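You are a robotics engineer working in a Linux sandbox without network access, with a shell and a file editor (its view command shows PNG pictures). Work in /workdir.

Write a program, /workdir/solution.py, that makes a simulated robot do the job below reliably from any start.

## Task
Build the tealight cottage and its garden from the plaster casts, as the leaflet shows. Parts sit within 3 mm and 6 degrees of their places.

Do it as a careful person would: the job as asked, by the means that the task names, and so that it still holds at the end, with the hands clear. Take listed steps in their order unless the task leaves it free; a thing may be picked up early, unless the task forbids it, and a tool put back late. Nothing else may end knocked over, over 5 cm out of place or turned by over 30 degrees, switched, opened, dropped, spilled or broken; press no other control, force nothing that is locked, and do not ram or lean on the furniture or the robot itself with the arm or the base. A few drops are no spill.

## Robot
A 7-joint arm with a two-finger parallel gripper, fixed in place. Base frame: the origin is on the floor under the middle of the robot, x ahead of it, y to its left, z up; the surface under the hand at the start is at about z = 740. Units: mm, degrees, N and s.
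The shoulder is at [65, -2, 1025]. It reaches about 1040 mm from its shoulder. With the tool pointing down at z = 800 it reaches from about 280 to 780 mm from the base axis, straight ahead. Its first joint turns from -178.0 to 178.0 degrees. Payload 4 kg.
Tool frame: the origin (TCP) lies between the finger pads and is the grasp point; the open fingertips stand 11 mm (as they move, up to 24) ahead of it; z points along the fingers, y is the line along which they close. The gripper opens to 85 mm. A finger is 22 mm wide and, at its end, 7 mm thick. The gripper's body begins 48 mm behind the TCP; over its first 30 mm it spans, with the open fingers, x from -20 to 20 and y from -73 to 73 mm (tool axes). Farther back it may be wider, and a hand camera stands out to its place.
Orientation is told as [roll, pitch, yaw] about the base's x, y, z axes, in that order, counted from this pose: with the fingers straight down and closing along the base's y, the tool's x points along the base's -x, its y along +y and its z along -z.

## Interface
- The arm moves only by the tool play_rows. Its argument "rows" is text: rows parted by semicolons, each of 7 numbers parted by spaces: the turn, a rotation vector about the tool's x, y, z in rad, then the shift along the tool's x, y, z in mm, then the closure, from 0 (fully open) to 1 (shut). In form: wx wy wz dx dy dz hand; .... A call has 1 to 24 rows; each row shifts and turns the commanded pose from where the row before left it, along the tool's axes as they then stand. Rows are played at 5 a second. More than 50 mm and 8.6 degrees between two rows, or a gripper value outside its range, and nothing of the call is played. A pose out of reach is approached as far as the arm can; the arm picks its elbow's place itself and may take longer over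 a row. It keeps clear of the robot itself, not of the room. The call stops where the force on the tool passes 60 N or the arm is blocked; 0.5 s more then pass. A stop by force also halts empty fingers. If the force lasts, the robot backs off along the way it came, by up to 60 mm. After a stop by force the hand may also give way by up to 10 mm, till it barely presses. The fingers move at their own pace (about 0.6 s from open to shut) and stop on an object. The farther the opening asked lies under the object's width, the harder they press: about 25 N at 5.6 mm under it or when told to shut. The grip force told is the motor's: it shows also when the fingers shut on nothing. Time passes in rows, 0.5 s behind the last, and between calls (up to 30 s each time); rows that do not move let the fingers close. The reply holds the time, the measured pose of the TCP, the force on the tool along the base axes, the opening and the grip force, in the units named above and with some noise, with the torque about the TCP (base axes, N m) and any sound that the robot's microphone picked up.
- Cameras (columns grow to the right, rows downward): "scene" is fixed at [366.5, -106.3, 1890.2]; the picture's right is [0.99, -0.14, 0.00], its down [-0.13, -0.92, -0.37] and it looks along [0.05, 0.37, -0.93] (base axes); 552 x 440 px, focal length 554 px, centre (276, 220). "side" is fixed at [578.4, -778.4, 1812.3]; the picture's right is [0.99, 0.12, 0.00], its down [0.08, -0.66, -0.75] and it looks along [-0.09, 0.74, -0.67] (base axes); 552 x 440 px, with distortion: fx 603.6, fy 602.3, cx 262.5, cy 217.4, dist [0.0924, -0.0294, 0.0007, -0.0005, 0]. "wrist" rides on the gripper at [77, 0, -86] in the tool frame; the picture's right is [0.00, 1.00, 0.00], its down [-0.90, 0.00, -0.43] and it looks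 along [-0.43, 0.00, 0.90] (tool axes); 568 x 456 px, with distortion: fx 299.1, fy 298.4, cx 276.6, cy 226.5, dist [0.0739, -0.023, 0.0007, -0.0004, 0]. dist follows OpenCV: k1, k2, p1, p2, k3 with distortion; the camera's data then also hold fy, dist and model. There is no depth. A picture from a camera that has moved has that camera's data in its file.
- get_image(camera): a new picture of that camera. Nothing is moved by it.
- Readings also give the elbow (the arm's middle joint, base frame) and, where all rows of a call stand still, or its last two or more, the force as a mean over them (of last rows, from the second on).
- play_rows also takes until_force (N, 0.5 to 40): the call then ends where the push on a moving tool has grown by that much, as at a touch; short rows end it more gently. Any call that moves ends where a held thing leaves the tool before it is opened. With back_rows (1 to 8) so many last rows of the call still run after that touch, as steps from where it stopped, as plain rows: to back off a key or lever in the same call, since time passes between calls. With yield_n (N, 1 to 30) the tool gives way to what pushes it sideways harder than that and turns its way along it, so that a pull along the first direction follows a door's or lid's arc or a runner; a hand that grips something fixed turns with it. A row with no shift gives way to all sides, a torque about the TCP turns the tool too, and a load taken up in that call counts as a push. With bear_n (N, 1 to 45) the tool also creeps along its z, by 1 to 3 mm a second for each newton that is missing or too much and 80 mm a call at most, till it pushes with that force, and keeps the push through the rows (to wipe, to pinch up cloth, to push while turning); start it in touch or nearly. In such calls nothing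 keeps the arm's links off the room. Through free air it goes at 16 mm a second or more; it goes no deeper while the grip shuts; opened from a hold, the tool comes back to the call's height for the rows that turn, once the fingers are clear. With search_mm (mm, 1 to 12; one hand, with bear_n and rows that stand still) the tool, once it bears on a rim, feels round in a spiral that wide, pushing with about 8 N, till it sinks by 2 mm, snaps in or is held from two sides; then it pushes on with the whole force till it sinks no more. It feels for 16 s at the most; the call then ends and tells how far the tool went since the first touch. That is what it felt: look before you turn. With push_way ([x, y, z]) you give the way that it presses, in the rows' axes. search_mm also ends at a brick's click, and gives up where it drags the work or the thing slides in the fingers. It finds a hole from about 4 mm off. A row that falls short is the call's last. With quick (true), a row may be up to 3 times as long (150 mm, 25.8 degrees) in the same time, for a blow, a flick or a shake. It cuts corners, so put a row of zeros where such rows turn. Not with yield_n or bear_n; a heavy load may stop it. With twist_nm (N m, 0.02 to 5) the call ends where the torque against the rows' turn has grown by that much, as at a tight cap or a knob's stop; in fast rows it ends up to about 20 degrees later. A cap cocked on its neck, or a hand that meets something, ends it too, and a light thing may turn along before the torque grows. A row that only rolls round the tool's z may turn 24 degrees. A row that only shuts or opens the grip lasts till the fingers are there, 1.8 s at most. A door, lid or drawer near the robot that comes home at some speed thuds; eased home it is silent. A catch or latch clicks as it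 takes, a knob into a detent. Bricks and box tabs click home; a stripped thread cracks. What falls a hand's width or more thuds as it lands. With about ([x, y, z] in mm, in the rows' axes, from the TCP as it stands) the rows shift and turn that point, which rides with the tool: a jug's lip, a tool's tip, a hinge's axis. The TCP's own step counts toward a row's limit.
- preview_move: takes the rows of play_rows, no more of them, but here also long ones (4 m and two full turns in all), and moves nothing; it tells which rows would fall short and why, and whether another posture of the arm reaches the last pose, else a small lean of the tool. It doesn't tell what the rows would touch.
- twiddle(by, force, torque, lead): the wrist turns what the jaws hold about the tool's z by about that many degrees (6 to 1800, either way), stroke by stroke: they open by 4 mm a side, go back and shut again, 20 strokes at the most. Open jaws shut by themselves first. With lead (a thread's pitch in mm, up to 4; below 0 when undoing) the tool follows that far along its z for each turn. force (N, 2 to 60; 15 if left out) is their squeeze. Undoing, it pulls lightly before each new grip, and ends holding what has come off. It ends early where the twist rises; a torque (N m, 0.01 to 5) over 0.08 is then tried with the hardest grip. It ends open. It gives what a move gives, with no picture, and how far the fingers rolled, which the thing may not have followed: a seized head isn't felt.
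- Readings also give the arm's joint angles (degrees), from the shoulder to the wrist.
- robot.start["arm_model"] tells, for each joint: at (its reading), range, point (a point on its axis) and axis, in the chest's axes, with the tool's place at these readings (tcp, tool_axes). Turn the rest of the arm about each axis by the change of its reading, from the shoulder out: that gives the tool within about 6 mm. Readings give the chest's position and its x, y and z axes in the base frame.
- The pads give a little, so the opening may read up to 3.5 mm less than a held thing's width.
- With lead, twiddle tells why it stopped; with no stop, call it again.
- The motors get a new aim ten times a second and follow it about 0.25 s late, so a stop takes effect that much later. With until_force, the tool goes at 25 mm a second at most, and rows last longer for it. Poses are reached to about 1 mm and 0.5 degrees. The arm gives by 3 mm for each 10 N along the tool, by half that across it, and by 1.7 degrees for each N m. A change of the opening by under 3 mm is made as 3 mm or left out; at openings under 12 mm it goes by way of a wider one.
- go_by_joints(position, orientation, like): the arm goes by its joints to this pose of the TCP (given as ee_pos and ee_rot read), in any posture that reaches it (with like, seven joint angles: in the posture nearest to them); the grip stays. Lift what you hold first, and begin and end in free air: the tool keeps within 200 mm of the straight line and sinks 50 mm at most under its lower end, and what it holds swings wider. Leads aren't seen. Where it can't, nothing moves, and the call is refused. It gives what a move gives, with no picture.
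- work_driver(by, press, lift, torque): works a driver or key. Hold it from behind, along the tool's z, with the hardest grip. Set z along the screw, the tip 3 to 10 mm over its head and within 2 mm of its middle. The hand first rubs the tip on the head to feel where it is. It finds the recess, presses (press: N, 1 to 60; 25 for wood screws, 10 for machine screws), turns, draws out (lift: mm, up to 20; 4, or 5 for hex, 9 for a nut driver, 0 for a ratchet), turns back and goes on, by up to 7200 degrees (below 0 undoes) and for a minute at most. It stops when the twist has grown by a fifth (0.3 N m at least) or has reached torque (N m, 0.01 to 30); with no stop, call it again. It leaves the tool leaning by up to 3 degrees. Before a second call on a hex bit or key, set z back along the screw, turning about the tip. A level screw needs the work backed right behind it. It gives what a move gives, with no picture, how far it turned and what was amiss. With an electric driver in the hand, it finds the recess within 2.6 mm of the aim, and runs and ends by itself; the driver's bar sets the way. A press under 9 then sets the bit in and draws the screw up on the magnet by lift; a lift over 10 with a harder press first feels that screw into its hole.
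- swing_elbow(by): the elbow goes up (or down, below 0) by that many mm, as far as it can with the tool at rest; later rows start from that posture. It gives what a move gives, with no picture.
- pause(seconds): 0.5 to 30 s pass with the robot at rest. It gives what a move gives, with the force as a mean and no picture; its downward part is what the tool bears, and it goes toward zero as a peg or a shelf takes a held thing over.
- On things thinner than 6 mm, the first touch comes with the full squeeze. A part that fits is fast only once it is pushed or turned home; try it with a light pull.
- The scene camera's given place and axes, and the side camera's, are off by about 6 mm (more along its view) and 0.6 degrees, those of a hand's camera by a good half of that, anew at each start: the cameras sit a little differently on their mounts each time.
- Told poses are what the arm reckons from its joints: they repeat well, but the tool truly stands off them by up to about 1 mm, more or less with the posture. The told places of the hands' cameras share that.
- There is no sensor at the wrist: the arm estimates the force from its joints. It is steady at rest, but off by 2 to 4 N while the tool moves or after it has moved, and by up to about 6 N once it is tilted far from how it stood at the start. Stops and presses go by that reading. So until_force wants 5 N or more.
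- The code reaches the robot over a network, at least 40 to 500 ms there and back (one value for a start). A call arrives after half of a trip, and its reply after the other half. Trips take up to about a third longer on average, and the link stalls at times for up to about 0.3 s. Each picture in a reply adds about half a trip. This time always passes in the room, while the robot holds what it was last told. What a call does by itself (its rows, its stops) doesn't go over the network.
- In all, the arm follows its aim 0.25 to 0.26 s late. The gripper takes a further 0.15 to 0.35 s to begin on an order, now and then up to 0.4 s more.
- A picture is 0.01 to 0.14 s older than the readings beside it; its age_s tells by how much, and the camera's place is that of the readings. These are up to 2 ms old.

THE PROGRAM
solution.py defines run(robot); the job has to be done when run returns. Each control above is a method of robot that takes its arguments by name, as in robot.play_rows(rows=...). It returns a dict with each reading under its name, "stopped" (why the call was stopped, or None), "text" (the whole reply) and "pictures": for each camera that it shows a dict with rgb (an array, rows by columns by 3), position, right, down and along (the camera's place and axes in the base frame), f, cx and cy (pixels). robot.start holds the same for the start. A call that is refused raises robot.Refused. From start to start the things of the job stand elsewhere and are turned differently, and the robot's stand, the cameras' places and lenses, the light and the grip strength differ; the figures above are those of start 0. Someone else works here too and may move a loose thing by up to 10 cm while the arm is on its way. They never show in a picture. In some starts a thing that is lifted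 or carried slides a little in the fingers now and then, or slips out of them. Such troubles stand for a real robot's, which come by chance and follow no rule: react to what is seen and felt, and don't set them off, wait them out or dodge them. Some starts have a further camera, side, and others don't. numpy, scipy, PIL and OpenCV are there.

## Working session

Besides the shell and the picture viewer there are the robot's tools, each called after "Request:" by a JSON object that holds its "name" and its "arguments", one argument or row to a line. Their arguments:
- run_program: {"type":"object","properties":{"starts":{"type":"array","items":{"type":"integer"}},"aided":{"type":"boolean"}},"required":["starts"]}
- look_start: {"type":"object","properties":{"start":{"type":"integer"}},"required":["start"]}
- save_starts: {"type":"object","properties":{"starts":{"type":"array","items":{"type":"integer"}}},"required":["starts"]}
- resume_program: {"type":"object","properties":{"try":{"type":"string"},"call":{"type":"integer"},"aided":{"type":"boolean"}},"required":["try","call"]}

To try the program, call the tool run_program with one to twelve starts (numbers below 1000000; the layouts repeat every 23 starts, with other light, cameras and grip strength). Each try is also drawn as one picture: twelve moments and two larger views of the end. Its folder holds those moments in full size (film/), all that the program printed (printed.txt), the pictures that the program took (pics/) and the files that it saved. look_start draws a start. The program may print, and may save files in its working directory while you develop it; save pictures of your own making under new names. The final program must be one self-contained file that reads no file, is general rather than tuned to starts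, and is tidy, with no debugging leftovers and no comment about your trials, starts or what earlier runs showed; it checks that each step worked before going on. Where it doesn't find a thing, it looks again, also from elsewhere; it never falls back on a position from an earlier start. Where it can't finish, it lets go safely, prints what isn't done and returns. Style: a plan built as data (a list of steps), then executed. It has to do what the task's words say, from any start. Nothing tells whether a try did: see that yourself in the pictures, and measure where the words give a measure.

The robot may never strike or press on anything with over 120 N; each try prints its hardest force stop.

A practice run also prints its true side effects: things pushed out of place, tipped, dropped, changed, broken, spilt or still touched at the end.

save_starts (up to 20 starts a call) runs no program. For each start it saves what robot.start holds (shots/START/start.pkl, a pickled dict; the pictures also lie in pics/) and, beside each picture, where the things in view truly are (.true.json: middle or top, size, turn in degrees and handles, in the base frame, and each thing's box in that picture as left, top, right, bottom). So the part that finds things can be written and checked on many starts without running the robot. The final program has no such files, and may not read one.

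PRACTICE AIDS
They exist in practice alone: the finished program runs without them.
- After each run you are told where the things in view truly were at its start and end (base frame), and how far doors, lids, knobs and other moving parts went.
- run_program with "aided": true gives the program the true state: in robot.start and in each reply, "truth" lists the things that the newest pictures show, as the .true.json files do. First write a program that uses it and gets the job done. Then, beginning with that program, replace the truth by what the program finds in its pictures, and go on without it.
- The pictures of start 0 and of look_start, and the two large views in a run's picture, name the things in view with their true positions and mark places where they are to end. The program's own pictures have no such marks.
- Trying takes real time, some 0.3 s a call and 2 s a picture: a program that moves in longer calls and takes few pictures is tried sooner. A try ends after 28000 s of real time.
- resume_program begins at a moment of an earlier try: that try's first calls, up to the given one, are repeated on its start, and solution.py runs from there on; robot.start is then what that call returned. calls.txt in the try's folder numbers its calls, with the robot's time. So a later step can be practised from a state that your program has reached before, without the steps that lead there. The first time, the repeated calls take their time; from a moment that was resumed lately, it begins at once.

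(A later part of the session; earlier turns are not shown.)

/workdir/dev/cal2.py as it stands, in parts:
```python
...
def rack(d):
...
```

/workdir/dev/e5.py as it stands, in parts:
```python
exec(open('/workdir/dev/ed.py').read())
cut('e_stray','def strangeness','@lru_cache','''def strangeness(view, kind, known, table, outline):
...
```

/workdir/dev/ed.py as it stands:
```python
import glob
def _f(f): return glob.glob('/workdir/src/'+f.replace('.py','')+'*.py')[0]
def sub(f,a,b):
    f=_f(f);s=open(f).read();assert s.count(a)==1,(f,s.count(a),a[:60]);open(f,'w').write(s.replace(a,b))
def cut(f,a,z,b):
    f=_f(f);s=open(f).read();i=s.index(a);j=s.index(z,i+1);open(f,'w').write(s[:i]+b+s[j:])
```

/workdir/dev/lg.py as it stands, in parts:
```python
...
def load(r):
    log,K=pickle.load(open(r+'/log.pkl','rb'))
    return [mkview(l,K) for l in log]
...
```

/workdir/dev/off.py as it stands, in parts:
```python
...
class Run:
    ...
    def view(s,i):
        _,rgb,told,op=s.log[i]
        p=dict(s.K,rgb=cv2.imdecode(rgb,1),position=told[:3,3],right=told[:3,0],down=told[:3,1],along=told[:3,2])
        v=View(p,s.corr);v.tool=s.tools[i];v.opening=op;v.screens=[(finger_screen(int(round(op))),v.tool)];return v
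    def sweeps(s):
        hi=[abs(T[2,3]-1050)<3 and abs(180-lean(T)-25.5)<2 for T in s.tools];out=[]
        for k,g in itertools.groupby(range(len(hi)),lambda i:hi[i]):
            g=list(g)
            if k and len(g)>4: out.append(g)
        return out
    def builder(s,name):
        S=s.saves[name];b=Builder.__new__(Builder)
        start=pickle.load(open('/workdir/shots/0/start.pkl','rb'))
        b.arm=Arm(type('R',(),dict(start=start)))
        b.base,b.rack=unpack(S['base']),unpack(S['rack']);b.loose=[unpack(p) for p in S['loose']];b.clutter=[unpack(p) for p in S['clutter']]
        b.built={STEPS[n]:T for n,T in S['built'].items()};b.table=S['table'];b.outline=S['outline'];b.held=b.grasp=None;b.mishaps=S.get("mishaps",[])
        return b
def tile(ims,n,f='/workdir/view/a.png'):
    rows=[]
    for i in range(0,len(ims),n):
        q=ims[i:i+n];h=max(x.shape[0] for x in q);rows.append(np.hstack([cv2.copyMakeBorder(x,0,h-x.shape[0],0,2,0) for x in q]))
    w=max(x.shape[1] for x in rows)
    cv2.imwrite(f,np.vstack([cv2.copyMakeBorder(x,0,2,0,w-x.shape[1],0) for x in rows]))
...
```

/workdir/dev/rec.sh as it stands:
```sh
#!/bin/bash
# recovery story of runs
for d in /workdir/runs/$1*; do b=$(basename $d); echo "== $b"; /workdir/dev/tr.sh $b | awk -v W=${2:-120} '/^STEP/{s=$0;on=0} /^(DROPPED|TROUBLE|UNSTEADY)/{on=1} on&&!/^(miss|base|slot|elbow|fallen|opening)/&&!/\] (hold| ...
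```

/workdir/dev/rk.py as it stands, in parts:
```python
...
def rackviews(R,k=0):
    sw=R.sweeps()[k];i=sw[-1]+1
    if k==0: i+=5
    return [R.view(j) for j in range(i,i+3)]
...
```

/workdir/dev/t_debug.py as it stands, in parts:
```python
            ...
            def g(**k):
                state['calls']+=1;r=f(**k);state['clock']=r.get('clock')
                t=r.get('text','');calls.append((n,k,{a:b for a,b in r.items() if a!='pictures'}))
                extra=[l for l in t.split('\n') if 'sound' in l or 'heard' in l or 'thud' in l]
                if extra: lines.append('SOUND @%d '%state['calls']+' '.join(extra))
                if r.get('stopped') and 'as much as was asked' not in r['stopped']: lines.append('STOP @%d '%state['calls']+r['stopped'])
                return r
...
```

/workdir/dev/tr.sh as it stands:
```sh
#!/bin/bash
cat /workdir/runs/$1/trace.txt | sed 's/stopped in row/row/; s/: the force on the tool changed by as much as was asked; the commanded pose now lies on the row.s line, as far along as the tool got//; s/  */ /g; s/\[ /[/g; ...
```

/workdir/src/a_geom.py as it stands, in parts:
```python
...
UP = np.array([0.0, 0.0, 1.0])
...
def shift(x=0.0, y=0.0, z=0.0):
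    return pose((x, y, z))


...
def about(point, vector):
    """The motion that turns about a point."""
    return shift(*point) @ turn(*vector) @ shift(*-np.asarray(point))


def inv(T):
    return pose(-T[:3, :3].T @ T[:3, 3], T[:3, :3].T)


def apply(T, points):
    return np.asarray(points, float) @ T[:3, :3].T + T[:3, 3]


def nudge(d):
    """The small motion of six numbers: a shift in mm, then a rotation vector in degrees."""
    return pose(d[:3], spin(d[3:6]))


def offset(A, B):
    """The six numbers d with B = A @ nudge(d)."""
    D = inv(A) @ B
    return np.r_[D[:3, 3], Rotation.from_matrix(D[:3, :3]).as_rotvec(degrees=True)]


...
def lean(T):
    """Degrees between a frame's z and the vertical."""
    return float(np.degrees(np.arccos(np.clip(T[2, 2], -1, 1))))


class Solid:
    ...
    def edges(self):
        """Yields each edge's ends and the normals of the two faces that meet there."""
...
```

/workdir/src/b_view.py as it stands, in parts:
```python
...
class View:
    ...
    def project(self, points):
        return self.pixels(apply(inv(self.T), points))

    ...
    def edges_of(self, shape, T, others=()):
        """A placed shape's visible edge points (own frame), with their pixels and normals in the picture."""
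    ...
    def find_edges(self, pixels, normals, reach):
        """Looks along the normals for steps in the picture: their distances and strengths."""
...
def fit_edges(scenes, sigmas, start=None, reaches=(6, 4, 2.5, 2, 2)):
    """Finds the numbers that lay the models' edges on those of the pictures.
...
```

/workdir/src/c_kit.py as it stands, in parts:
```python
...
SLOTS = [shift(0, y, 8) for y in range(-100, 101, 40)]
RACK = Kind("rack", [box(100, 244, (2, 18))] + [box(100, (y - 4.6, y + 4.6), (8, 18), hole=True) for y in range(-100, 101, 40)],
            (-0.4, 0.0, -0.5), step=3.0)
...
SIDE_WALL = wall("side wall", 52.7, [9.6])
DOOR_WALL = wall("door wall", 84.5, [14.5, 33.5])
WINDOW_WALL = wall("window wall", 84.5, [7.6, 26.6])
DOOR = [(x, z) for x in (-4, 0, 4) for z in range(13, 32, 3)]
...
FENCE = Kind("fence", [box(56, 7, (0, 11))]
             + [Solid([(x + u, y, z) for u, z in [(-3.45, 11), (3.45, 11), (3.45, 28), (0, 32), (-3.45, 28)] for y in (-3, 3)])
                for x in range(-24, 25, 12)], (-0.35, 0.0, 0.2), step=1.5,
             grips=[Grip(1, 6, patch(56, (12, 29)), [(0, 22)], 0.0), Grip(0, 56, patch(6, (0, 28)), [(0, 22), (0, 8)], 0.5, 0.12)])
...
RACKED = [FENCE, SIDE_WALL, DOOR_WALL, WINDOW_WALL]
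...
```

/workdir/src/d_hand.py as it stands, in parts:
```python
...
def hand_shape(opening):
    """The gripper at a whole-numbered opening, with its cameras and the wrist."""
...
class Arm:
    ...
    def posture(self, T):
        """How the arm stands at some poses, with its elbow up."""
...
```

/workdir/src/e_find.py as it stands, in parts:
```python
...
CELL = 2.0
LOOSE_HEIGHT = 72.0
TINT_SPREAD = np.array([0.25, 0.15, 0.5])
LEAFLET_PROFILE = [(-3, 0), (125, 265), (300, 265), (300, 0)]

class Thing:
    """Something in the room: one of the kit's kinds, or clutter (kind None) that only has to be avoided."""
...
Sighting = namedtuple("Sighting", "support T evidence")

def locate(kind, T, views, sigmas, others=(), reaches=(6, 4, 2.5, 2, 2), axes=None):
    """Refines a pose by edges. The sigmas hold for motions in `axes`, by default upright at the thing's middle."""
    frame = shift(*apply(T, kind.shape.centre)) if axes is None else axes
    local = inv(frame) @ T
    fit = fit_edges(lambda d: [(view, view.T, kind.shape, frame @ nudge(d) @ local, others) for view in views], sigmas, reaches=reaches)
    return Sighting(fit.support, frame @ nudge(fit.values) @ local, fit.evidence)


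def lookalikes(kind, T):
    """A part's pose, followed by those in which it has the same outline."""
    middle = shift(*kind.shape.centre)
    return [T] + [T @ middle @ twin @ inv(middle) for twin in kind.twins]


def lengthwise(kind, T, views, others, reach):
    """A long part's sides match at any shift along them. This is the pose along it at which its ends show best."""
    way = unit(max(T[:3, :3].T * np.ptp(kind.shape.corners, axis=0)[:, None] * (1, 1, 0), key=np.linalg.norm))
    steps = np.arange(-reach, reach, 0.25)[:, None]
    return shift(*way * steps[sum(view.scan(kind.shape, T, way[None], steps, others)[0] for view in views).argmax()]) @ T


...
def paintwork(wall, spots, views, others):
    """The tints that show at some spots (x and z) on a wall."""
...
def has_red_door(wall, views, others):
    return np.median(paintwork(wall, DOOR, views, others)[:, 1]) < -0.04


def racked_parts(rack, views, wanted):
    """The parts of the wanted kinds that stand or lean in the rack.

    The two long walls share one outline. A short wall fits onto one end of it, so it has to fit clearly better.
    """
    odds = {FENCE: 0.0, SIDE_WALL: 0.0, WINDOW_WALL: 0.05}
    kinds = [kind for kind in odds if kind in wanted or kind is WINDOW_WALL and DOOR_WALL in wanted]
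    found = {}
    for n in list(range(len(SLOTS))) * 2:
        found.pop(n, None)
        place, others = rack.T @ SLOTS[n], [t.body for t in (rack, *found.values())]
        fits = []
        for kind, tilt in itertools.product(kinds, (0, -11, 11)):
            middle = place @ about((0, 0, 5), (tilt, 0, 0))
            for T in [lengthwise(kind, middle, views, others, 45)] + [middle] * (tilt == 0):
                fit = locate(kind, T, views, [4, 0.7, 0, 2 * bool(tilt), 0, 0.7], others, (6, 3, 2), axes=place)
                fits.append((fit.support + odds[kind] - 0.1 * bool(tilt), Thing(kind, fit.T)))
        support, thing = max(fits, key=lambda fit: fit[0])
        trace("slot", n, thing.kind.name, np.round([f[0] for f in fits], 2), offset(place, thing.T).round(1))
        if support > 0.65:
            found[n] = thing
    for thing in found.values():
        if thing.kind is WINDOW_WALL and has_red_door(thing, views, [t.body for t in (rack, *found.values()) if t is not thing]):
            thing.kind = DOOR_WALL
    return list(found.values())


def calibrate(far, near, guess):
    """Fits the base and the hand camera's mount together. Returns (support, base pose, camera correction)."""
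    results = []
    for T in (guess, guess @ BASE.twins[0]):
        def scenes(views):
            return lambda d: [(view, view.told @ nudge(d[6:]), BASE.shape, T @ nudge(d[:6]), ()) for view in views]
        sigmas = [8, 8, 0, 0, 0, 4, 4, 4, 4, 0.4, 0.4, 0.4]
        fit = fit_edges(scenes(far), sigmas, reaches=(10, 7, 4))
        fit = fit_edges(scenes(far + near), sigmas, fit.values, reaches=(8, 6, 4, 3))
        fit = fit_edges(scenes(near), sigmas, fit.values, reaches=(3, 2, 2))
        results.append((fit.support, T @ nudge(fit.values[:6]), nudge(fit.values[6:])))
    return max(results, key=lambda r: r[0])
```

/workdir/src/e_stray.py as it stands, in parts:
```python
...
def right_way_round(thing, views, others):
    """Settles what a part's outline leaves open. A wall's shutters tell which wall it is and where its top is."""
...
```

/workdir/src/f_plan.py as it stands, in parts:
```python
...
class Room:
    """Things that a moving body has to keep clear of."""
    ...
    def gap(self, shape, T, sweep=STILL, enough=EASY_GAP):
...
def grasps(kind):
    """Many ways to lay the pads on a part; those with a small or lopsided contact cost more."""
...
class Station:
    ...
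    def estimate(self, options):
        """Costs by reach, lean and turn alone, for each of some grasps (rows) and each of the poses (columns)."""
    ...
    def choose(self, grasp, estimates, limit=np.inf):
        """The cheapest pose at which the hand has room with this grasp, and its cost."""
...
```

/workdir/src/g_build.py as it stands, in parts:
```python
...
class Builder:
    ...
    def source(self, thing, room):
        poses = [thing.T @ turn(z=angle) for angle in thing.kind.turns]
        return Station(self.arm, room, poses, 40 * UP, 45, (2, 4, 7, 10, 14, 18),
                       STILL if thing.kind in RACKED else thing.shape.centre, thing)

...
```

View /workdir/view/a.png

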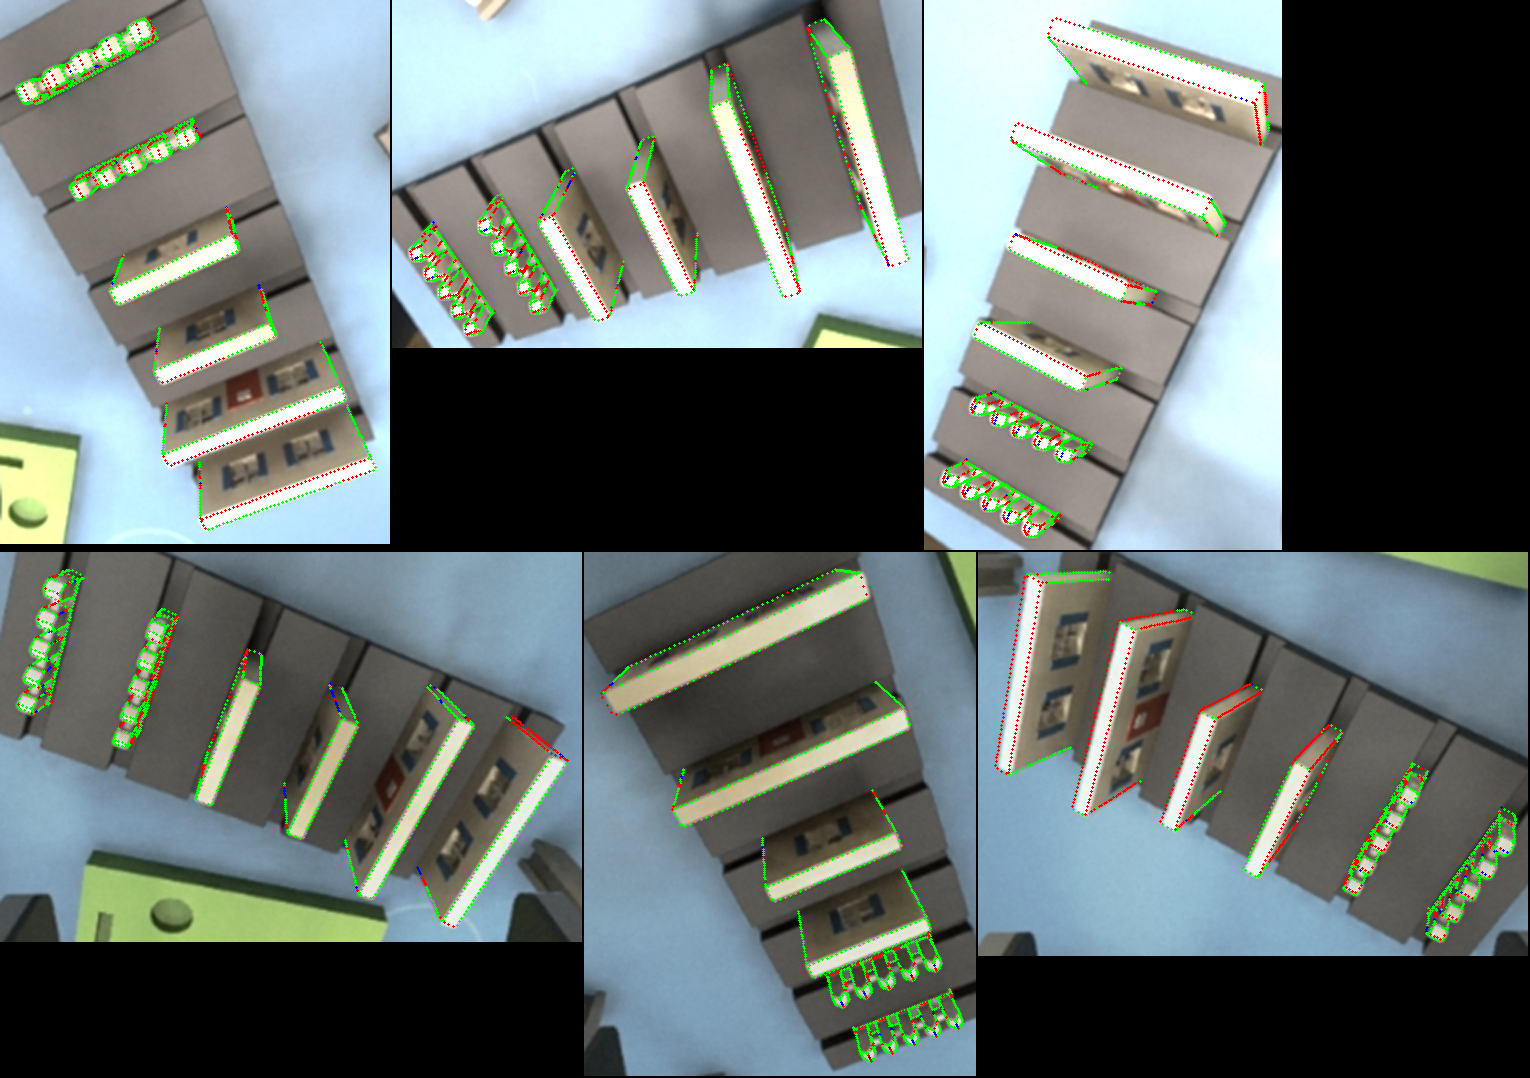

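```bash
cd /workdir && cat > dev/rk2.py <<'EOF'
__name__='x'
exec(open('/workdir/dev/rk.py').read())
def align(v,things):
    T0=v.T
    f=fit_edges(lambda d:[(v,T0@nudge(d),*t.body,[u.body for u in things if u is not t]) for t in things],[0.7,0.7,0.7,0,0,0],reaches=(4,2.5,2))
    v.T=T0@nudge(f.values);return f
runs=[d for d in sorted(glob.glob('/workdir/runs/*')) if os.path.basename(d)[:3] in ('028','030','032','033','034','035')]
out={}
for d in runs[int(sys.argv[1])::2]:
    try: R=Run(d);b=R.builder('tealight')
    except Exception as e: continue
    if len([t for t in b.loose if t.kind is FENCE])<1: continue
    res={}
    for mode in (0,1):
        vs=rackviews(R);rack=Thing(RACK,locate(RACK,b.rack.T,vs,[5,5,0,0,0,4],reaches=(6,4,2,2)).T)
        kinds=[WINDOW_WALL,WINDOW_WALL,SIDE_WALL,SIDE_WALL,FENCE,FENCE]
        fe=[t for t in b.loose if t.kind is FENCE][0]
        if apply(inv(b.rack.T),fe.centre)[1]<0: kinds=kinds[::-1]
        th=[Thing(k,rack.T@s) for k,s in zip(kinds,SLOTS)]
        sh=[align(v,[rack]) for v in vs] if mode else []
        rows=[]
        for n,t in enumerate(th):
            place=t.T;others=[rack.body]+[u.body for u in th if u is not t];row={}
            for kind,tilt in itertools.product((FENCE,SIDE_WALL,WINDOW_WALL),(0,-11,11)):
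                middle=place@about((0,0,5),(tilt,0,0))
                for T in [lengthwise(kind,middle,vs,others,45)]+[middle]*(tilt==0):
                    f=locate(kind,T,vs,[4,0.7,0,2*bool(tilt),0,0.7],others,(6,3,2),axes=place)
                    row.setdefault((kind.name,bool(tilt)),[]).append((f.support,f.evidence))
            rows.append((t.kind.name,row))
        res[mode]=(rows,[(f.values[:3],f.support) for f in sh])
    out[os.path.basename(d)]=res
pickle.dump(out,open('/tmp/rk%s.pkl'%sys.argv[1],'wb'))
EOF
export OMP_NUM_THREADS=1 OPENBLAS_NUM_THREADS=1; time (python3 dev/rk2.py 0 & python3 dev/rk2.py 1; wait)
cat > /tmp/an.py <<'EOF'
import pickle,numpy as np
np.set_printoptions(precision=2,suppress=True,linewidth=200)
D={**pickle.load(open('/tmp/rk0.pkl','rb')),**pickle.load(open('/tmp/rk1.pkl','rb'))}
print(len(D))
for mode in (0,1):
    print('mode',mode)
    for kind in ('fence','side wall','window wall'):
        ts,te,ms,me=[],[],[],[]
        for r,res in D.items():
            for k,row in res[mode][0]:
                if k!=kind: continue
                t=np.max(row[(k,False)],0);f=np.max(sum([v for kk,v in row.items() if kk!=(k,False)],[]),0)
                ts.append(t[0]);te.append(t[1]);ms.append(t[0]-f[0]);me.append(t[1]-f[1])
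        q=[0,2,10,50]
        print(kind,'sup',np.percentile(ts,q),'ev',np.percentile(te,q),'margin sup',np.percentile(ms,q),'ev',np.percentile(me,q))
s=np.array([v for res in D.values() for v,_ in res[1][1]]);print(s.mean(0),s.std(0),np.abs(s).max(0))
EOF
python3 /tmp/an.py
```

```text
54
mode 0
fence sup [0.66 0.74 0.78 0.86] ev [ 70.8   77.26  98.72 128.53] margin sup [0.05 0.13 0.21 0.3 ] ev [39.35 51.85 61.07 90.26]
side wall sup [0.59 0.67 0.86 0.93] ev [25.3  44.24 80.   96.2 ] margin sup [0.05 0.18 0.21 0.26] ev [18.25 20.11 22.36 35.93]
window wall sup [0.57 0.66 0.79 0.92] ev [ 34.94  62.78 107.28 144.2 ] margin sup [0.   0.03 0.06 0.1 ] ev [10.14 25.22 43.58 59.68]
mode 1
fence sup [0.7  0.73 0.79 0.87] ev [ 80.84  86.82 100.64 134.13] margin sup [0.05 0.11 0.19 0.3 ] ev [32.72 48.79 62.83 90.86]
side wall sup [0.65 0.81 0.89 0.93] ev [39.06 65.2  86.87 97.6 ] margin sup [0.16 0.18 0.21 0.26] ev [11.07 16.07 23.12 35.33]
window wall sup [0.58 0.82 0.85 0.95] ev [ 40.88 100.54 125.82 148.23] margin sup [0.03 0.04 0.06 0.1 ] ev [17.9  35.04 48.13 59.85]
[-0.05  0.17 -0.48] [0.23 0.16 0.28] [0.77 0.82 1.23]
real	3m35.252s
user	6m45.828s
sys	0m3.322s
```

```bash
cd /workdir && bash dev/rec.sh 035_start115 150 | head -50
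```

```text
== 035_start115
STEP window wall @209
  DROPPED window wall 0.44 [288. 414. 813.]
  TROUBLE dropped T0 @226
  [88] verify window wall 0.33 [-0.27 -0.53 -0.13 -0.2 -0.89 -0.69] [-36.]
  [92] found window wall 0.75 [285. 405. 783.3] [-0. 0.53 0.85]
  blue [-0.27, -0.28, 0.45, 0.19]
  stock 8 stock 8 [('door wall', 295.0, 438.0, 8 'side wall', 262.0, 405.0, 11 'window wall', 285.0, 405.0, 32)]
  ROOM door wall
  [93] pin door wall 0.98 [58.]
  grasp False 0.5 6.85 lean 8 0 tips 8 0
  down [0.48
  TROUBLE no grasp suits it T1 @307
  [120] found door wall 0.86 [285. 405.1 783.3] [-0. 0.54 0.84]
  blue [-0.26, -0.26, 0.5, 0.18]
  stock 6 stock 6 [('side wall', 262.0, 404.0, 11 'window wall', 285.0, 405.0, 32)]
  [142] found door wall 0.85 [284.9 405.1 783.3] [-0. -0.54 -0.84]
  blue [-0.26, -0.26, 0.18, 0.5]
  stock 5 stock 5 [('side wall', 262.0, 405.0, 11 'window wall', 285.0, 405.0, 32)]
  [162] found door wall 0.82 [284.8 405.2 783.2] [-0. 0.54 0.84]
  blue [-0.25, -0.26, 0.49, 0.18]
  stock 7 stock 7 [('side wall', 262.0, 405.0, 11 'window wall', 285.0, 405.0, 33)]
  [167] pin window wall 0.86 [44.]
  grasp True 0.2 6.85 lean 0 0 tips 0 0
  [170] guide back left post 0.9 [-0.11 0.02 -0.]
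  [170] guide back right post 0.69 [0. -0.07 -0.]
  [171] guide back left post 0.86 [-0.11 0.03 -0.]
  [171] guide back right post 0.78 [-0.01 -0.05 -0.]
  [172] guide back left post 0.85 [-0.06 0.07 0.]
  [172] guide back right post 0.98 [-0.01 -0.08 -0.]
  [173] guide back left post 0.89 [-0.04 0.05 0.]
  [173] guide back right post 0.98 [-0. 0.09 0.]
  [174] guide back left post 0.87 [0.01 0.04 0.]
  [174] guide back right post 0.83 [-0.01 -0.06 -0.]
  pressed None
  [175] verify window wall 0.98 [0.06 -0.06 0.18 0.05 0.19 -0.15] [48.]
STEP right wall @525
  TROUBLE no grasp suits it T2 @544
  [209] found door wall 0.85 [284.9 405.1 783.2] [-0. 0.54 0.84]
  blue [-0.25, -0.27, 0.46, 0.2]
  stock 3 stock 3 [('side wall', 262.0, 405.0, 11 'window wall', 285.0, 405.0, 33)]
  [231] found door wall 0.8 [284.8 405. 783.2] [0. 0.54 -0.84]
  blue [-0.26, -0.25, 0.21, 0.46]
  stock 3 stock 3 [('side wall', 262.0, 404.0, 11 'window wall', 285.0, 405.0, 33)]
  [255] found door wall 0.94 [285. 405.1 783.3] [0. 0.53 0.85]
  blue [-0.25, -0.26, 0.45, 0.2]
  stock 6 stock 6 [('side wall', 262.0, 405.0, 11 'window wall', 285.0, 405.0, 32)]
  ROOM gable
  [264] pin gable 0.89 [78.]
  grasp False 0.2 18 lean 0 0 tips 0 0
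```

```bash
cd /workdir && cat > dev/x11.py <<'EOF'
exec(open('/workdir/dev/off.py').read())
R=Run('035_start115')
for nm in ('T2','T4'):
    b=R.builder(nm)
    print([(t.kind.name,offset(b.rack.T,t.T).round(1)) for t in b.loose if t.kind in RACKED])
    print([(apply(inv(b.rack.T),t.centre).round(),np.ptp(t.shape.corners,axis=0).round()) for t in b.clutter])
    for t in b.loose:
        if t.kind in (SIDE_WALL,WINDOW_WALL):
            room=b.room(t);src=b.source(t,room);opt=grasps(t.kind);e=src.estimate(opt)
            ok=[(src.choose(g,e[n])[0]+g.cost,g) for n,g in enumerate(opt) if np.isfinite(e[n].min())]
            ok=sorted([o for o in ok if np.isfinite(o[0]) and o[1].fits],key=lambda o:o[0])
            print(t.kind.name,len(opt),len(ok),[(round(c,1),g.width,g.tool[:3,3].round(),g.tool[:3,2].round(2)) for c,g in ok[:3]])
EOF
python3 dev/x11.py; python3 dev/sh.py 035_start115 3 500 v207 v208 v209
```

```text
[('side wall', array([ -0.2, -20.9,   8.1, -11.2,  -0. ,   0. ])), ('fence', array([-0.2, 99.9,  8. ,  0. ,  0. ,  0.1])), ('window wall', array([-17.5, -47.1,  19.9,   2.4,  48.8, 167.5])), ('fence', array([204. ,  53.1,   0. ,   0. ,   0. , 179.8]))]
[(array([-128., -428.,  132.]), array([303., 425., 265.])), (array([-643., -435.,   36.]), array([138., 173.,  72.])), (array([ 276., -469.,   36.]), array([69., 25., 72.])), (array([ 295., -496.,   36.]), array([39., 14., 72.])), (array([ 244., -430.,   36.]), array([24., 16., 72.])), (array([ 245., -454.,   36.]), array([24., 14., 72.])), (array([ 353., -507.,   36.]), array([12., 14., 72.]))]
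side wall 25200 0 []
window wall 20160 0 []
[('side wall', array([  0. , -20.7,   8.1, -10.9,   0. ,  -0.1])), ('fence', array([-0.3, 99.9,  8. ,  0. ,  0. ,  0.1])), ('fence', array([205.8,  53.6,   0. ,   0. ,   0. ,  -0.2])), ('window wall', array([-17.4, -47.2,  19.9,   2.2,  48.5, 168.1]))]
[(array([-128., -428.,  132.]), array([303., 425., 265.])), (array([-643., -435.,   36.]), array([138., 173.,  72.])), (array([ 261., -471.,   36.]), array([76., 16., 72.])), (array([ 274., -456.,   36.]), array([40., 20., 72.])), (array([ 243., -430.,   36.]), array([24., 16., 72.])), (array([ 294., -502.,   36.]), array([30., 14., 72.]))]
side wall 25200 0 []
window wall 20160 0 []
```

View /workdir/view/a.png

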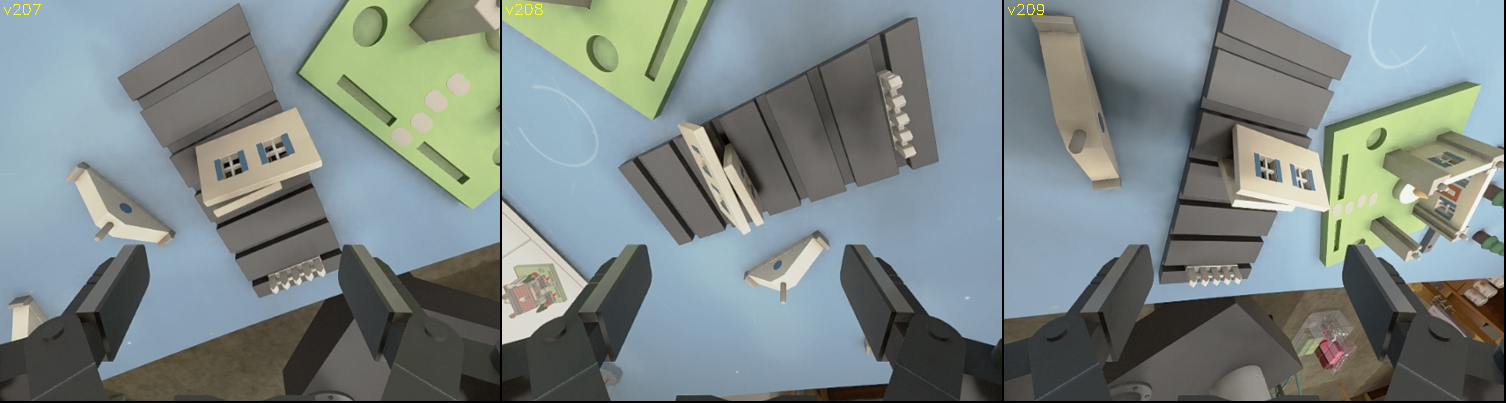

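```bash
cd /workdir && cat > dev/x11.py <<'EOF'
exec(open('/workdir/dev/off.py').read())
R=Run('035_start115')
b=R.builder('T4')
for t in b.loose:
    if t.kind in (SIDE_WALL,WINDOW_WALL):
        room=b.room(t);src=b.source(t,room);opt=grasps(t.kind);e=src.estimate(opt)
        print(t.kind.name,np.isfinite(e).any(1).sum())
        why=Counter();rooms=[(x.kind.name if x.kind else 'c',Room([x])) for x in room.things]
        for n,g in enumerate(opt):
            for k in np.flatnonzero(np.isfinite(e[n])):
                T=src.poses[k]@g.tool
                a=tuple(nm for nm,r in rooms if r.gap(hand_shape(int(g.width)),T,src.lift,2)<1)
                c=tuple(nm for nm,r in rooms if r.gap(hand_shape(g.opening),T,-70*T[:3,2],2)<1)
                why[(g.width,a,c)]+=1
        for w,c in why.most_common(12): print(c,w)
        T=src.poses[0]@[g for g in opt if abs(g.tool[2,2]+1)<1e-3][0].tool;print(b.arm.posture(T))
EOF
python3 dev/x11.py
```

```text
side wall 5482
6580 (6.85, ('window wall',), ('window wall',))
1218 (52.7, ('window wall',), ('window wall',))
250 (6.85, ('rack', 'window wall'), ('rack', 'window wall'))
152 (6.85, ('post', 'window wall'), ('post', 'window wall'))
142 (6.85, ('window wall',), ('rack', 'window wall'))
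50 (6.85, ('base', 'post', 'side wall', 'window wall'), ('base', 'post', 'post', 'side wall', 'window wall'))
34 (6.85, ('base', 'post', 'window wall'), ('base', 'tealight', 'post', 'window wall'))
24 (6.85, ('rack', 'post', 'window wall'), ('rack', 'post', 'window wall'))
16 (52.7, ('rack', 'window wall'), ('window wall',))
14 (6.85, ('post', 'post', 'window wall'), ('post', 'post', 'window wall'))
14 (6.85, ('base', 'post', 'window wall'), ('base', 'tealight', 'post', 'post', 'window wall', 'window wall'))
12 (6.85, ('post', 'side wall', 'window wall'), ('post', 'post', 'side wall', 'window wall'))
Posture(slack=334.55516056057104, radius=389.15780129166006, swing=66.61894482945803, elbow=1384.208765980442, bend=22.96133193375104, nod=22.63013665661799, roll=-120.63717846743026)
window wall 2088
2066 (6.85, ('side wall',), ('side wall',))
22 (6.85, ('side wall',), ('rack', 'side wall'))
Posture(slack=433.66097440039755, radius=296.35309275670477, swing=74.00881192822804, elbow=1384.830316380936, bend=21.58915926565439, nod=-13.071460755014064, roll=-67.71879493677982)
```

```bash
cd /workdir && awk '/STEP right fence/{f=1} f' runs/035_start109/trace.txt | grep -v "^slot\|^fallen\|^elbow\|^stock\|^base\|verify" | cut -c1-150 | head -24
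```

```text
STEP right fence @802
[227/231] pin fence 0.95 [119.] [-0.4 -0.  -0.9 -0.   0.2  0. ]
grasp False 3.3 56 lean 0 1 tips 90 91
[228/232] between 0.79 [ 0.32  0.07 -0.04 -0.    0.01  0.  ] [ 0.03 -0.29 -0.61  0.03 -0.14 -0.11]
opening 56.1 17.8 [ 1.  -0.5  0.4]
[229/233] hold 0.75 [1.03 0.89 0.71] [0. 0. 0.] [ 0.5   0.02 -0.   -0.    0.02 -0.04]
[230/234] hold 0.72 [1.   0.86 0.83] [0. 0. 0.] [ 0.47  0.05 -0.02  0.02 -0.02 -0.05]
down [0.21 0.37 0.01] [-0.7 -0.7  6.1]
[231/235] pin fence 0.56 [34.] [ 1.4 -0.  -1.1 -0.  -0.5 -0. ]
[232/235] pin fence 0.58 [33.] [ 1.2 -0.  -1.2 -0.  -0.2 -0. ]
[233/236] pin fence 0.51 [-7.] [-0.2 -0.1 -0.5  0.  -0.   0. ]
[234/236] pin fence 0.5 [-8.] [-0.2 -0.1 -0.5 -0.   0.   0. ]
[235/237] pin fence 0.61 [101.] [ 0.   0.2 -0.  -0.  -0.2  0. ]
[236/238] pin fence 0.69 [205.] [-0.4  0.5  0.2 -0.   0.1  0. ]
[237/239] pin fence 0.58 [130.] [ 0.   0.2 -0.1  0.   0.   0. ]
[238/239] pin fence 0.58 [123.] [ 0.   0.2 -0.1  0.   0.   0. ]
TROUBLE the fence is not where it was T3 @837
[240/260] found fence 0.86 [246.1 485.3 743.4] [-0.   -1.   -0.02]
[241/261] pin fence 0.61 [45.] [ 1.5  0.  -1.9 -0.   0.1  0. ]
[242/262] pin fence 0.57 [19.] [-1.3  0.   0.9  0.  -0.1  0. ]
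[243/262] pin fence 0.57 [14.] [-1.3  0.   0.9  0.  -0.   0. ]
[244/263] pin fence 0.63 [112.] [-1.4  0.1  1.1 -0.   0.2  0. ]
[245/264] pin fence 0.66 [176.] [-0.2  0.4  0.4 -0.  -0.1 -0. ]
[246/265] pin fence 0.58 [127.] [-0.   0.2 -0.1 -0.   0.1 -0. ]
```

```bash
cd /workdir && cat > dev/x12.py <<'EOF'
exec(open('/workdir/dev/off.py').read())
R=Run('035_start109');ims=[]
for s in (227,231,233,235,236,237,240):
    i,_,nm,T=R.shows[s];v=R.view(i);p=v.project(apply(T,FENCE.shape.corners));lo=np.maximum(p.min(0).astype(int)-10,0);hi=p.max(0).astype(int)+10;z=3
    im=cv2.resize(v.rgb[lo[1]:hi[1],lo[0]:hi[0],::-1],None,fx=z,fy=z,interpolation=cv2.INTER_CUBIC)
    _,px,n,w=v.edges_of(FENCE.shape,T);f,st=v.find_edges(px,n,2)
    for q,a,c in zip(px,f,st): cv2.circle(im,tuple(((q-lo+.5)*z-.5).round().astype(int)),1,(0,255,0) if abs(a)<0.8 and c>3 else (255,0,0) if c<=3 else (0,0,255),-1)
    ims.append(im);print(s,i,apply(T,FENCE.shape.centre),T[2,:3],locate(FENCE,T,[v],[5,5,0.2,0.1,0.1,8]).support,locate(FENCE,T,[v],[2,2,2,2,2,2]).support)
tile(ims,4)
EOF
python3 dev/x12.py
```

```text
227 231 [319.17 285.97 761.48] [0. 1. 0.] 0.9425535856268779 0.8520813981352767
231 235 [248.2  486.27 743.41] [ 0.   -1.   -0.02] 0.5705505401131256 0.7413848333801638
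233 236 [247.07 485.09 743.48] [-0.   -1.   -0.02] 0.8737724606739 0.8678707946044302
235 237 [246.74 485.39 743.15] [-0.   -1.   -0.02] 0.8153952256233975 0.8044674235657083
236 238 [246.49 485.1  742.65] [-0.   -1.   -0.02] 0.8532188405524443 0.86511167912763
237 239 [246.6  485.1  742.44] [-0.   -1.   -0.02] 0.48767858343705467 0.6911078545437728
240 260 [246.1  485.32 743.38] [-0.   -1.   -0.02] 0.8048171414313505 0.8125108234236078
```

View /workdir/view/a.png

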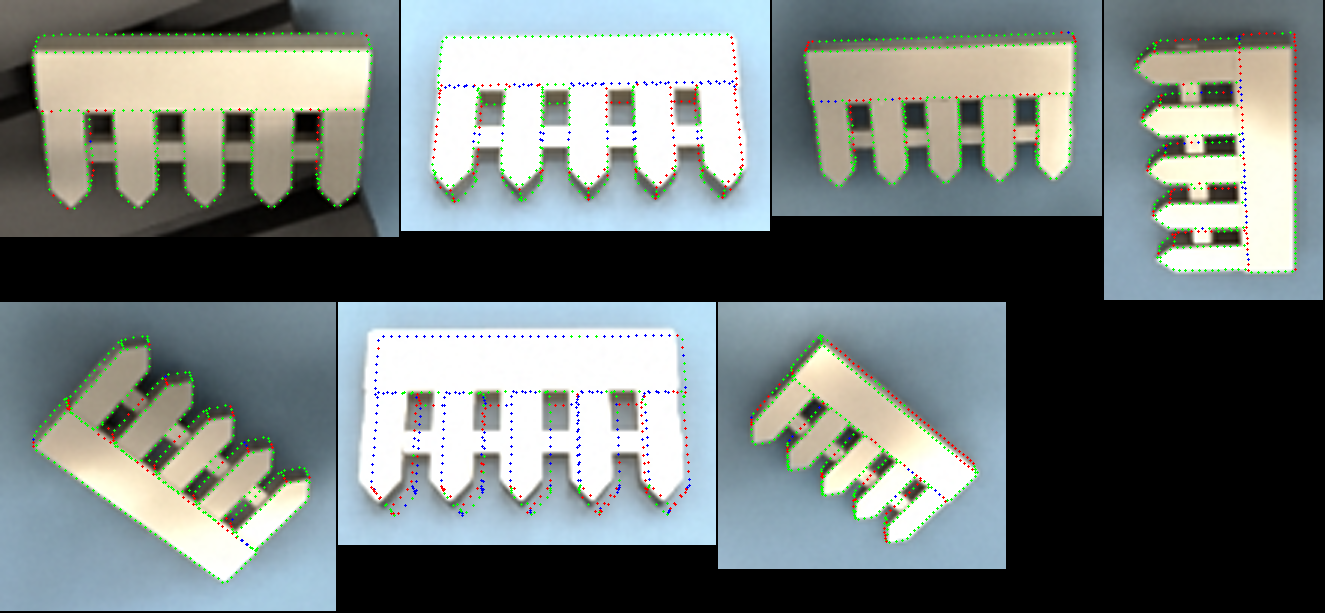

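```bash
cd /workdir && cat > /tmp/e2.py <<'EOF'
exec(open('/workdir/dev/ed.py').read())
cut('e_find','def locate(','def lookalikes','''def locate(kind, T, views, sigmas, others=(), reaches=(6, 4, 2.5, 2, 2), axes=None):
    """Refines a pose by edges. The sigmas hold for motions in `axes`, by default upright at the thing's middle.

    Pictures from different postures of the arm disagree a little, so each may see the thing slightly shifted.
    """
    frame = shift(*apply(T, kind.shape.centre)) if axes is None else axes
    local = inv(frame) @ T

    def scenes(d):
        placed = frame @ nudge(d) @ local
        return [(view, view.T, kind.shape, shift(x, y) @ placed, others) for view, x, y in zip(views, d[6::2], d[7::2])]

    fit = fit_edges(scenes, np.r_[sigmas, [DISCORD * (len(views) > 1)] * 2 * len(views)], reaches=reaches)
    return Sighting(fit.support, frame @ nudge(fit.values) @ local, fit.evidence)


''')
sub('e_find','LOOSE_HEIGHT = 72.0\n','LOOSE_HEIGHT = 72.0\nDISCORD = 0.2\n')
EOF
python3 /tmp/e2.py; cat dev/fall.sh; sed -i 's/for mode in (0,1):/for mode in (0,):/' dev/rk2.py; sed -i 's/for mode in (0,1):/for mode in (0,):/; /^s=np/d' /tmp/an.py; export OMP_NUM_THREADS=1 OPENBLAS_NUM_THREADS=1; time (python3 dev/rk2.py 0 & python3 dev/rk2.py 1; wait); python3 /tmp/an.py; cat dev/posts3.py | head -40
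```

```text
export OMP_NUM_THREADS=1 OPENBLAS_NUM_THREADS=1; cd /workdir; python3 dev/fall.py a x 0 1 2 3 4 > /tmp/a.txt 2>&1 & python3 dev/fall.py b 5 6 7 8 9 > /tmp/b.txt 2>&1; wait; cat /tmp/a.txt /tmp/b.txt | sed 's/array//g; s/  */ /g; s/[][()]//g' | cut -c1-${1:-110}; python3 -c "
import cv2,numpy as np;cv2.imwrite('/workdir/view/a.png',np.vstack([cv2.imread('/workdir/view/%s.png'%n) for n in 'ab']))"
54
mode 0
fence sup [0.66 0.73 0.79 0.86] ev [ 70.61  79.16  98.8  128.45] margin sup [0.05 0.12 0.2  0.29] ev [39.79 51.39 63.68 90.42]
side wall sup [0.59 0.84 0.88 0.93] ev [25.52 77.33 85.64 97.79] margin sup [0.03 0.15 0.21 0.26] ev [ 9.82 17.14 23.46 36.73]
window wall sup [0.58 0.75 0.85 0.93] ev [ 38.85  87.22 125.89 146.43] margin sup [0.   0.05 0.07 0.1 ] ev [11.95 40.69 50.71 60.34]
exec(open('/workdir/dev/off.py').read())
D=sum((pickle.load(open('/tmp/posts_%d.pkl'%i,'rb')) for i in (0,1)),[])
def ev(r,mode):
    if r is None: return 0
    pts,px,nm,w,found,st=r;cr=crowded(px,nm);clear=st**2/(st**2+EDGE_FLOOR**2);met=clear*(np.abs(found)<0.8)
    if 's' in mode: w=shares(px,nm,w)
    if 'c' in mode: w=w*np.where(cr,0.1,1)
    if 't' in mode: w=w*np.where(pts[:,2]>64,1,0.25)
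    if 'T' in mode: w=w*(pts[:,2]>64)
    return (w*(met-CHANCE)).sum()
for same in ():
  for mode in ('c','s','sc','sct','st','T'):
    res={}
    for name,step,typ,E,S,row in D:
        e=np.array([ev(r,mode) for r in row[:4]])
        if same: j=int(np.argmax(e));e=np.array([ev(r,mode) for r in row[4+4*j:8+4*j]])
        res.setdefault(typ,[]).append(e[0]-e[1:].max())
    print(same,mode.ljust(4),*['%s min %s med %.0f |'%(t,np.sort(res[t])[[0,1,2,len(res[t])//10]].round(1),np.median(res[t])) for t in 'pbv'])
print()
for name,step,typ,E,S,row in D:
    e=np.array([ev(r,'s') for r in row[:4]]);c=np.array([ev(r,'c') for r in row[:4]])
    if e[0]-e[1:].max()<3 or c[0]-c[1:].max()<-3: print(name,step,typ,e.round(),c.round(),np.round(S,2))
real	2m9.822s
user	3m57.830s
sys	0m3.676s
```

```bash
cd /workdir && cat > /tmp/e3.py <<'EOF'
exec(open('/workdir/dev/ed.py').read())
cut('e_find','def racked_parts','def calibrate','''def racked_parts(rack, views, wanted):
    """The parts of the wanted kinds that stand or lean in the rack. The two long walls share one outline."""
    kinds = {WINDOW_WALL if kind is DOOR_WALL else kind for kind in wanted if kind in RACKED}
    found = {}
    for n in list(range(len(SLOTS))) * 2:
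        found.pop(n, None)
        place, others = rack.T @ SLOTS[n], [t.body for t in (rack, *found.values())]
        fits = []
        for kind, tilt in itertools.product(kinds, (0, -11, 11)):
            middle = place @ about((0, 0, 5), (tilt, 0, 0))
            for T in [lengthwise(kind, middle, views, others, 45)] + [middle] * (tilt == 0):
                fits.append((kind, locate(kind, T, views, [4, 0.7, 0, 2 * bool(tilt), 0, 0.7], others, (6, 3, 2), axes=place)))
        kind, best = max(fits, key=lambda fit: fit[1].evidence)
        trace("slot", n, kind.name, round(best.support, 2), np.round([f[1].evidence for f in fits]), offset(place, best.T).round(1))
        if best.support > 0.54 and best.evidence > 15:
            found[n] = Thing(kind, best.T)
    for thing in found.values():
        if thing.kind is WINDOW_WALL and has_red_door(thing, views, [t.body for t in (rack, *found.values()) if t is not thing]):
            thing.kind = DOOR_WALL
    return list(found.values())


''')
EOF
python3 /tmp/e3.py; cat > dev/rk3.py <<'EOF'
__name__='x'
exec(open('/workdir/dev/rk.py').read())
L=[]
def trace(*w,show=None): L.append(w)
runs=[d for d in sorted(glob.glob('/workdir/runs/*')) if os.path.basename(d)[:3] in ('028','030','032','033','034','035')]
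out=[]
for d in runs[int(sys.argv[1])::2]:
    try: R=Run(d);b=R.builder('tealight')
    except Exception as e: continue
    if not b.rack: continue
    seen=0
    for k,sw in enumerate(R.sweeps()):
        try: vs=rackviews(R,k)
        except Exception: continue
        if not all(abs(np.linalg.norm(v.eye-b.rack.centre-20*UP)-270)<4 for v in vs): continue
        seen+=1
        if seen>4: break
        rack=Thing(RACK,locate(RACK,b.rack.T,vs,[5,5,0,0,0,4],reaches=(10,6,4,2,2)).T)
        L.clear();f=racked_parts(rack,vs,RACKED);sl=L[-6:];bl=[]
        for t in f:
            if t.kind.shutters:
                L.clear();u=right_way_round(t,vs,[x.body for x in [rack]+f if x is not t])
                bl.append((t.kind.name,u.kind.name,round(lean(u.T)),L[-1][1],float(np.median(paintwork(t,DOOR,vs,[x.body for x in [rack]+f if x is not t])[:,1]))))
        out.append((os.path.basename(d),k,[(w[2],w[3],w[4].max(),w[5]) for w in sl],bl))
pickle.dump(out,open('/tmp/rk%s.pkl'%sys.argv[1],'wb'))
EOF
export OMP_NUM_THREADS=1 OPENBLAS_NUM_THREADS=1; time (python3 dev/rk3.py 0 & python3 dev/rk3.py 1; wait)
```

```text
real	5m43.811s
user	10m58.331s
sys	0m3.609s
```

```bash
cd /workdir && cat > /tmp/an2.py <<'EOF'
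import pickle,numpy as np
np.set_printoptions(precision=2,suppress=True,linewidth=200)
D=pickle.load(open('/tmp/rk0.pkl','rb'))+pickle.load(open('/tmp/rk1.pkl','rb'))
print(len(D))
S=[(s,e,k,r,n,i,o) for r,n,sl,bl in D for i,(k,s,e,o) in enumerate(sl)]
print(np.histogram([x[0] for x in S],np.arange(0,1.01,0.05))[0])
for x in sorted(S,key=lambda x:x[0]):
    if 0.44<x[0]<0.72: print(x[:6],x[6][[0,3]])
m=[];dd=[]
for r,n,sl,bl in D:
    for k,k2,ln,v,red in bl:
        v=np.array(v);i=2 if k=='window wall' else 0;mg=v[i]-np.delete(v,i).max();m.append(mg)
        if k!='side wall': dd.append((k,red))
        if mg<0.1: print(r,n,k,k2,ln,v,round(red,2))
print(np.percentile(m,[0,2,10,50]))
for k in ('door wall','window wall'): print(k,np.percentile([r for a,r in dd if a==k],[0,2,50,98,100]))
EOF
python3 /tmp/an2.py
```

```text
80
[  0   0   0   0   0  13  22  18  23  19  16   5   1   4   2  11  71  95 138  42]
(0.45, np.float64(-15.0), 'window wall', '035_start109', 3, 1) [16.7  8. ]
(0.45, np.float64(1.0), 'side wall', '035_start111', 2, 3) [-0.4  0. ]
(0.45, np.float64(-0.0), 'window wall', '028_start19', 1, 0) [-0.7  0. ]
(0.45, np.float64(-3.0), 'side wall', '034_start38', 1, 1) [27.2 11.7]
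(0.46, np.float64(5.0), 'window wall', '032_start103', 4, 0) [8.1 0. ]
(0.46, np.float64(-1.0), 'side wall', '032_start105', 2, 2) [ 23.6 -11.9]
(0.46, np.float64(-7.0), 'window wall', '032_start105', 3, 2) [  7.7 -11.3]
(0.46, np.float64(1.0), 'window wall', '035_start111', 3, 3) [ 3.5 -9.7]
(0.46, np.float64(7.0), 'window wall', '034_start38', 1, 0) [8.3 0. ]
(0.47, np.float64(-2.0), 'side wall', '032_start101', 3, 3) [23.8 11.4]
(0.48, np.float64(9.0), 'window wall', '028_start20', 2, 1) [6.8 0. ]
(0.48, np.float64(8.0), 'side wall', '030_start20', 1, 1) [-1.6  0. ]
(0.48, np.float64(8.0), 'window wall', '032_start101', 1, 3) [  7.9 -10.8]
(0.48, np.float64(5.0), 'window wall', '032_start101', 2, 3) [  7.5 -11.1]
(0.48, np.float64(4.0), 'side wall', '032_start101', 3, 5) [ 23.8 -11.3]
(0.48, np.float64(6.0), 'side wall', '035_start109', 4, 5) [-20.6  11.4]
(0.48, np.float64(11.0), 'window wall', '030_start23', 1, 0) [8.4 0. ]
(0.49, np.float64(14.0), 'window wall', '032_start101', 2, 0) [7.6 0. ]
(0.49, np.float64(6.0), 'window wall', '032_start101', 2, 1) [ 7.8 11.8]
(0.5, np.float64(9.0), 'window wall', '028_start20', 2, 0) [  6.6 -12.3]
(0.5, np.float64(6.0), 'window wall', '032_start101', 1, 2) [ 8.  11.9]
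(0.5, np.float64(13.0), 'window wall', '032_start101', 3, 0) [  7.7 -11.4]
(0.5, np.float64(12.0), 'window wall', '034_start47', 1, 3) [  7.2 -12.7]
(0.5, np.float64(8.0), 'side wall', '032_start100', 3, 4) [ 17.8 -11.7]
(0.51, np.float64(11.0), 'side wall', '032_start101', 1, 0) [ 23.7 -11.4]
(0.51, np.float64(13.0), 'window wall', '032_start101', 3, 1) [ 7.9 12.4]
(0.51, np.float64(16.0), 'window wall', '032_start101', 3, 4) [  6.9 -11.1]
(0.51, np.float64(12.0), 'window wall', '032_start105', 2, 3) [  7.7 -12.9]
(0.51, np.float64(12.0), 'side wall', '028_start19', 1, 3) [-1.  0.]
(0.52, np.float64(17.0), 'window wall', '032_start100', 2, 0) [0.3 0. ]
(0.53, np.float64(20.0), 'window wall', '030_start20', 1, 2) [8.4 0. ]
(0.53, np.float64(20.0), 'window wall', '034_start47', 1, 0) [  6.6 -10.3]
(0.53, np.float64(13.0), 'side wall', '028_start27', 2, 4) [1.5 0. ]
(0.54, np.float64(23.0), 'window wall', '032_start105', 3, 4) [7.7 0. ]
(0.54, np.float64(24.0), 'window wall', '035_start111', 3, 4) [1.7 0. ]
(0.55, np.float64(25.0), 'window wall', '032_start105', 3, 3) [  7.6 -13.1]
(0.56, np.float64(24.0), 'window wall', '032_start101', 3, 2) [ 7.9 11.9]
(0.58, np.float64(33.0), 'window wall', '032_start105', 1, 3) [  7.5 -13. ]
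(0.58, np.float64(24.0), 'side wall', '032_start105', 3, 1) [23.5 11.8]
(0.59, np.float64(39.0), 'window wall', '032_start105', 2, 1) [ 7.8 11.1]
(0.62, np.float64(47.0), 'window wall', '030_start21', 1, 1) [ -0.  -11.4]
(0.65, np.float64(53.0), 'window wall', '030_start21', 2, 1) [  0.  -11.5]
(0.66, np.float64(56.0), 'window wall', '030_start21', 3, 1) [ -0.1 -11.4]
(0.66, np.float64(69.0), 'fence', '035_start114', 0, 4) [-0.3  0. ]
(0.67, np.float64(54.0), 'window wall', '032_start105', 1, 2) [7.7 8.2]
(0.71, np.float64(85.0), 'fence', '033_start21', 3, 5) [-0.2  0. ]
032_start101 3 window wall door wall 12 [-0.1  -0.12 -0.12 -0.15] -0.01
032_start105 1 window wall door wall 8 [-0.06 -0.06 -0.08 -0.1 ] 0.03
032_start105 1 window wall door wall 167 [-0.06 -0.02 -0.06 -0.05] 0.01
032_start105 2 window wall door wall 11 [ 0.   -0.   -0.02 -0.04] 0.01
032_start105 3 side wall side wall 12 [-0.01 -0.03 -0.05 -0.06] 0.01
032_start105 3 window wall door wall 167 [-0.06 -0.02 -0.06 -0.04] 0.01
032_start105 3 window wall door wall 180 [-0.08 -0.08 -0.09 -0.08] 0.02
035_start111 3 window wall door wall 0 [-0.14 -0.17 -0.15 -0.18] 0.01
035_start115 1 side wall side wall 90 [-0.29 -0.28 -0.28 -0.27] 0.04
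035_start115 2 side wall side wall 90 [-0.31 -0.29 -0.28 -0.28] 0.05
035_start115 4 side wall side wall 90 [-0.29 -0.28 -0.28 -0.27] 0.05
030_start21 1 door wall door wall 11 [-0.31 -0.37 -0.58 -0.56] -0.06
030_start21 2 door wall door wall 12 [-0.34 -0.39 -0.58 -0.56] -0.06
030_start21 2 side wall side wall 0 [-0.25 -0.51 -0.35 -0.53] 0.02
030_start21 3 door wall door wall 11 [-0.33 -0.38 -0.6  -0.57] -0.07
033_start21 0 side wall side wall 0 [-0.25 -0.48 -0.34 -0.49] 0.03
033_start21 1 side wall side wall 11 [-0.45 -0.47 -0.49 -0.47] 0.04
033_start21 2 side wall side wall 11 [-0.45 -0.47 -0.49 -0.48] 0.04
033_start32 0 side wall side wall 0 [ 0.05 -0.26 -0.04 -0.26] 0.05
[-0.04 -0.02  0.1   0.15]
door wall [-0.19 -0.18 -0.14 -0.07 -0.06]
window wall [-0.01  0.01  0.04  0.05  0.05]
```

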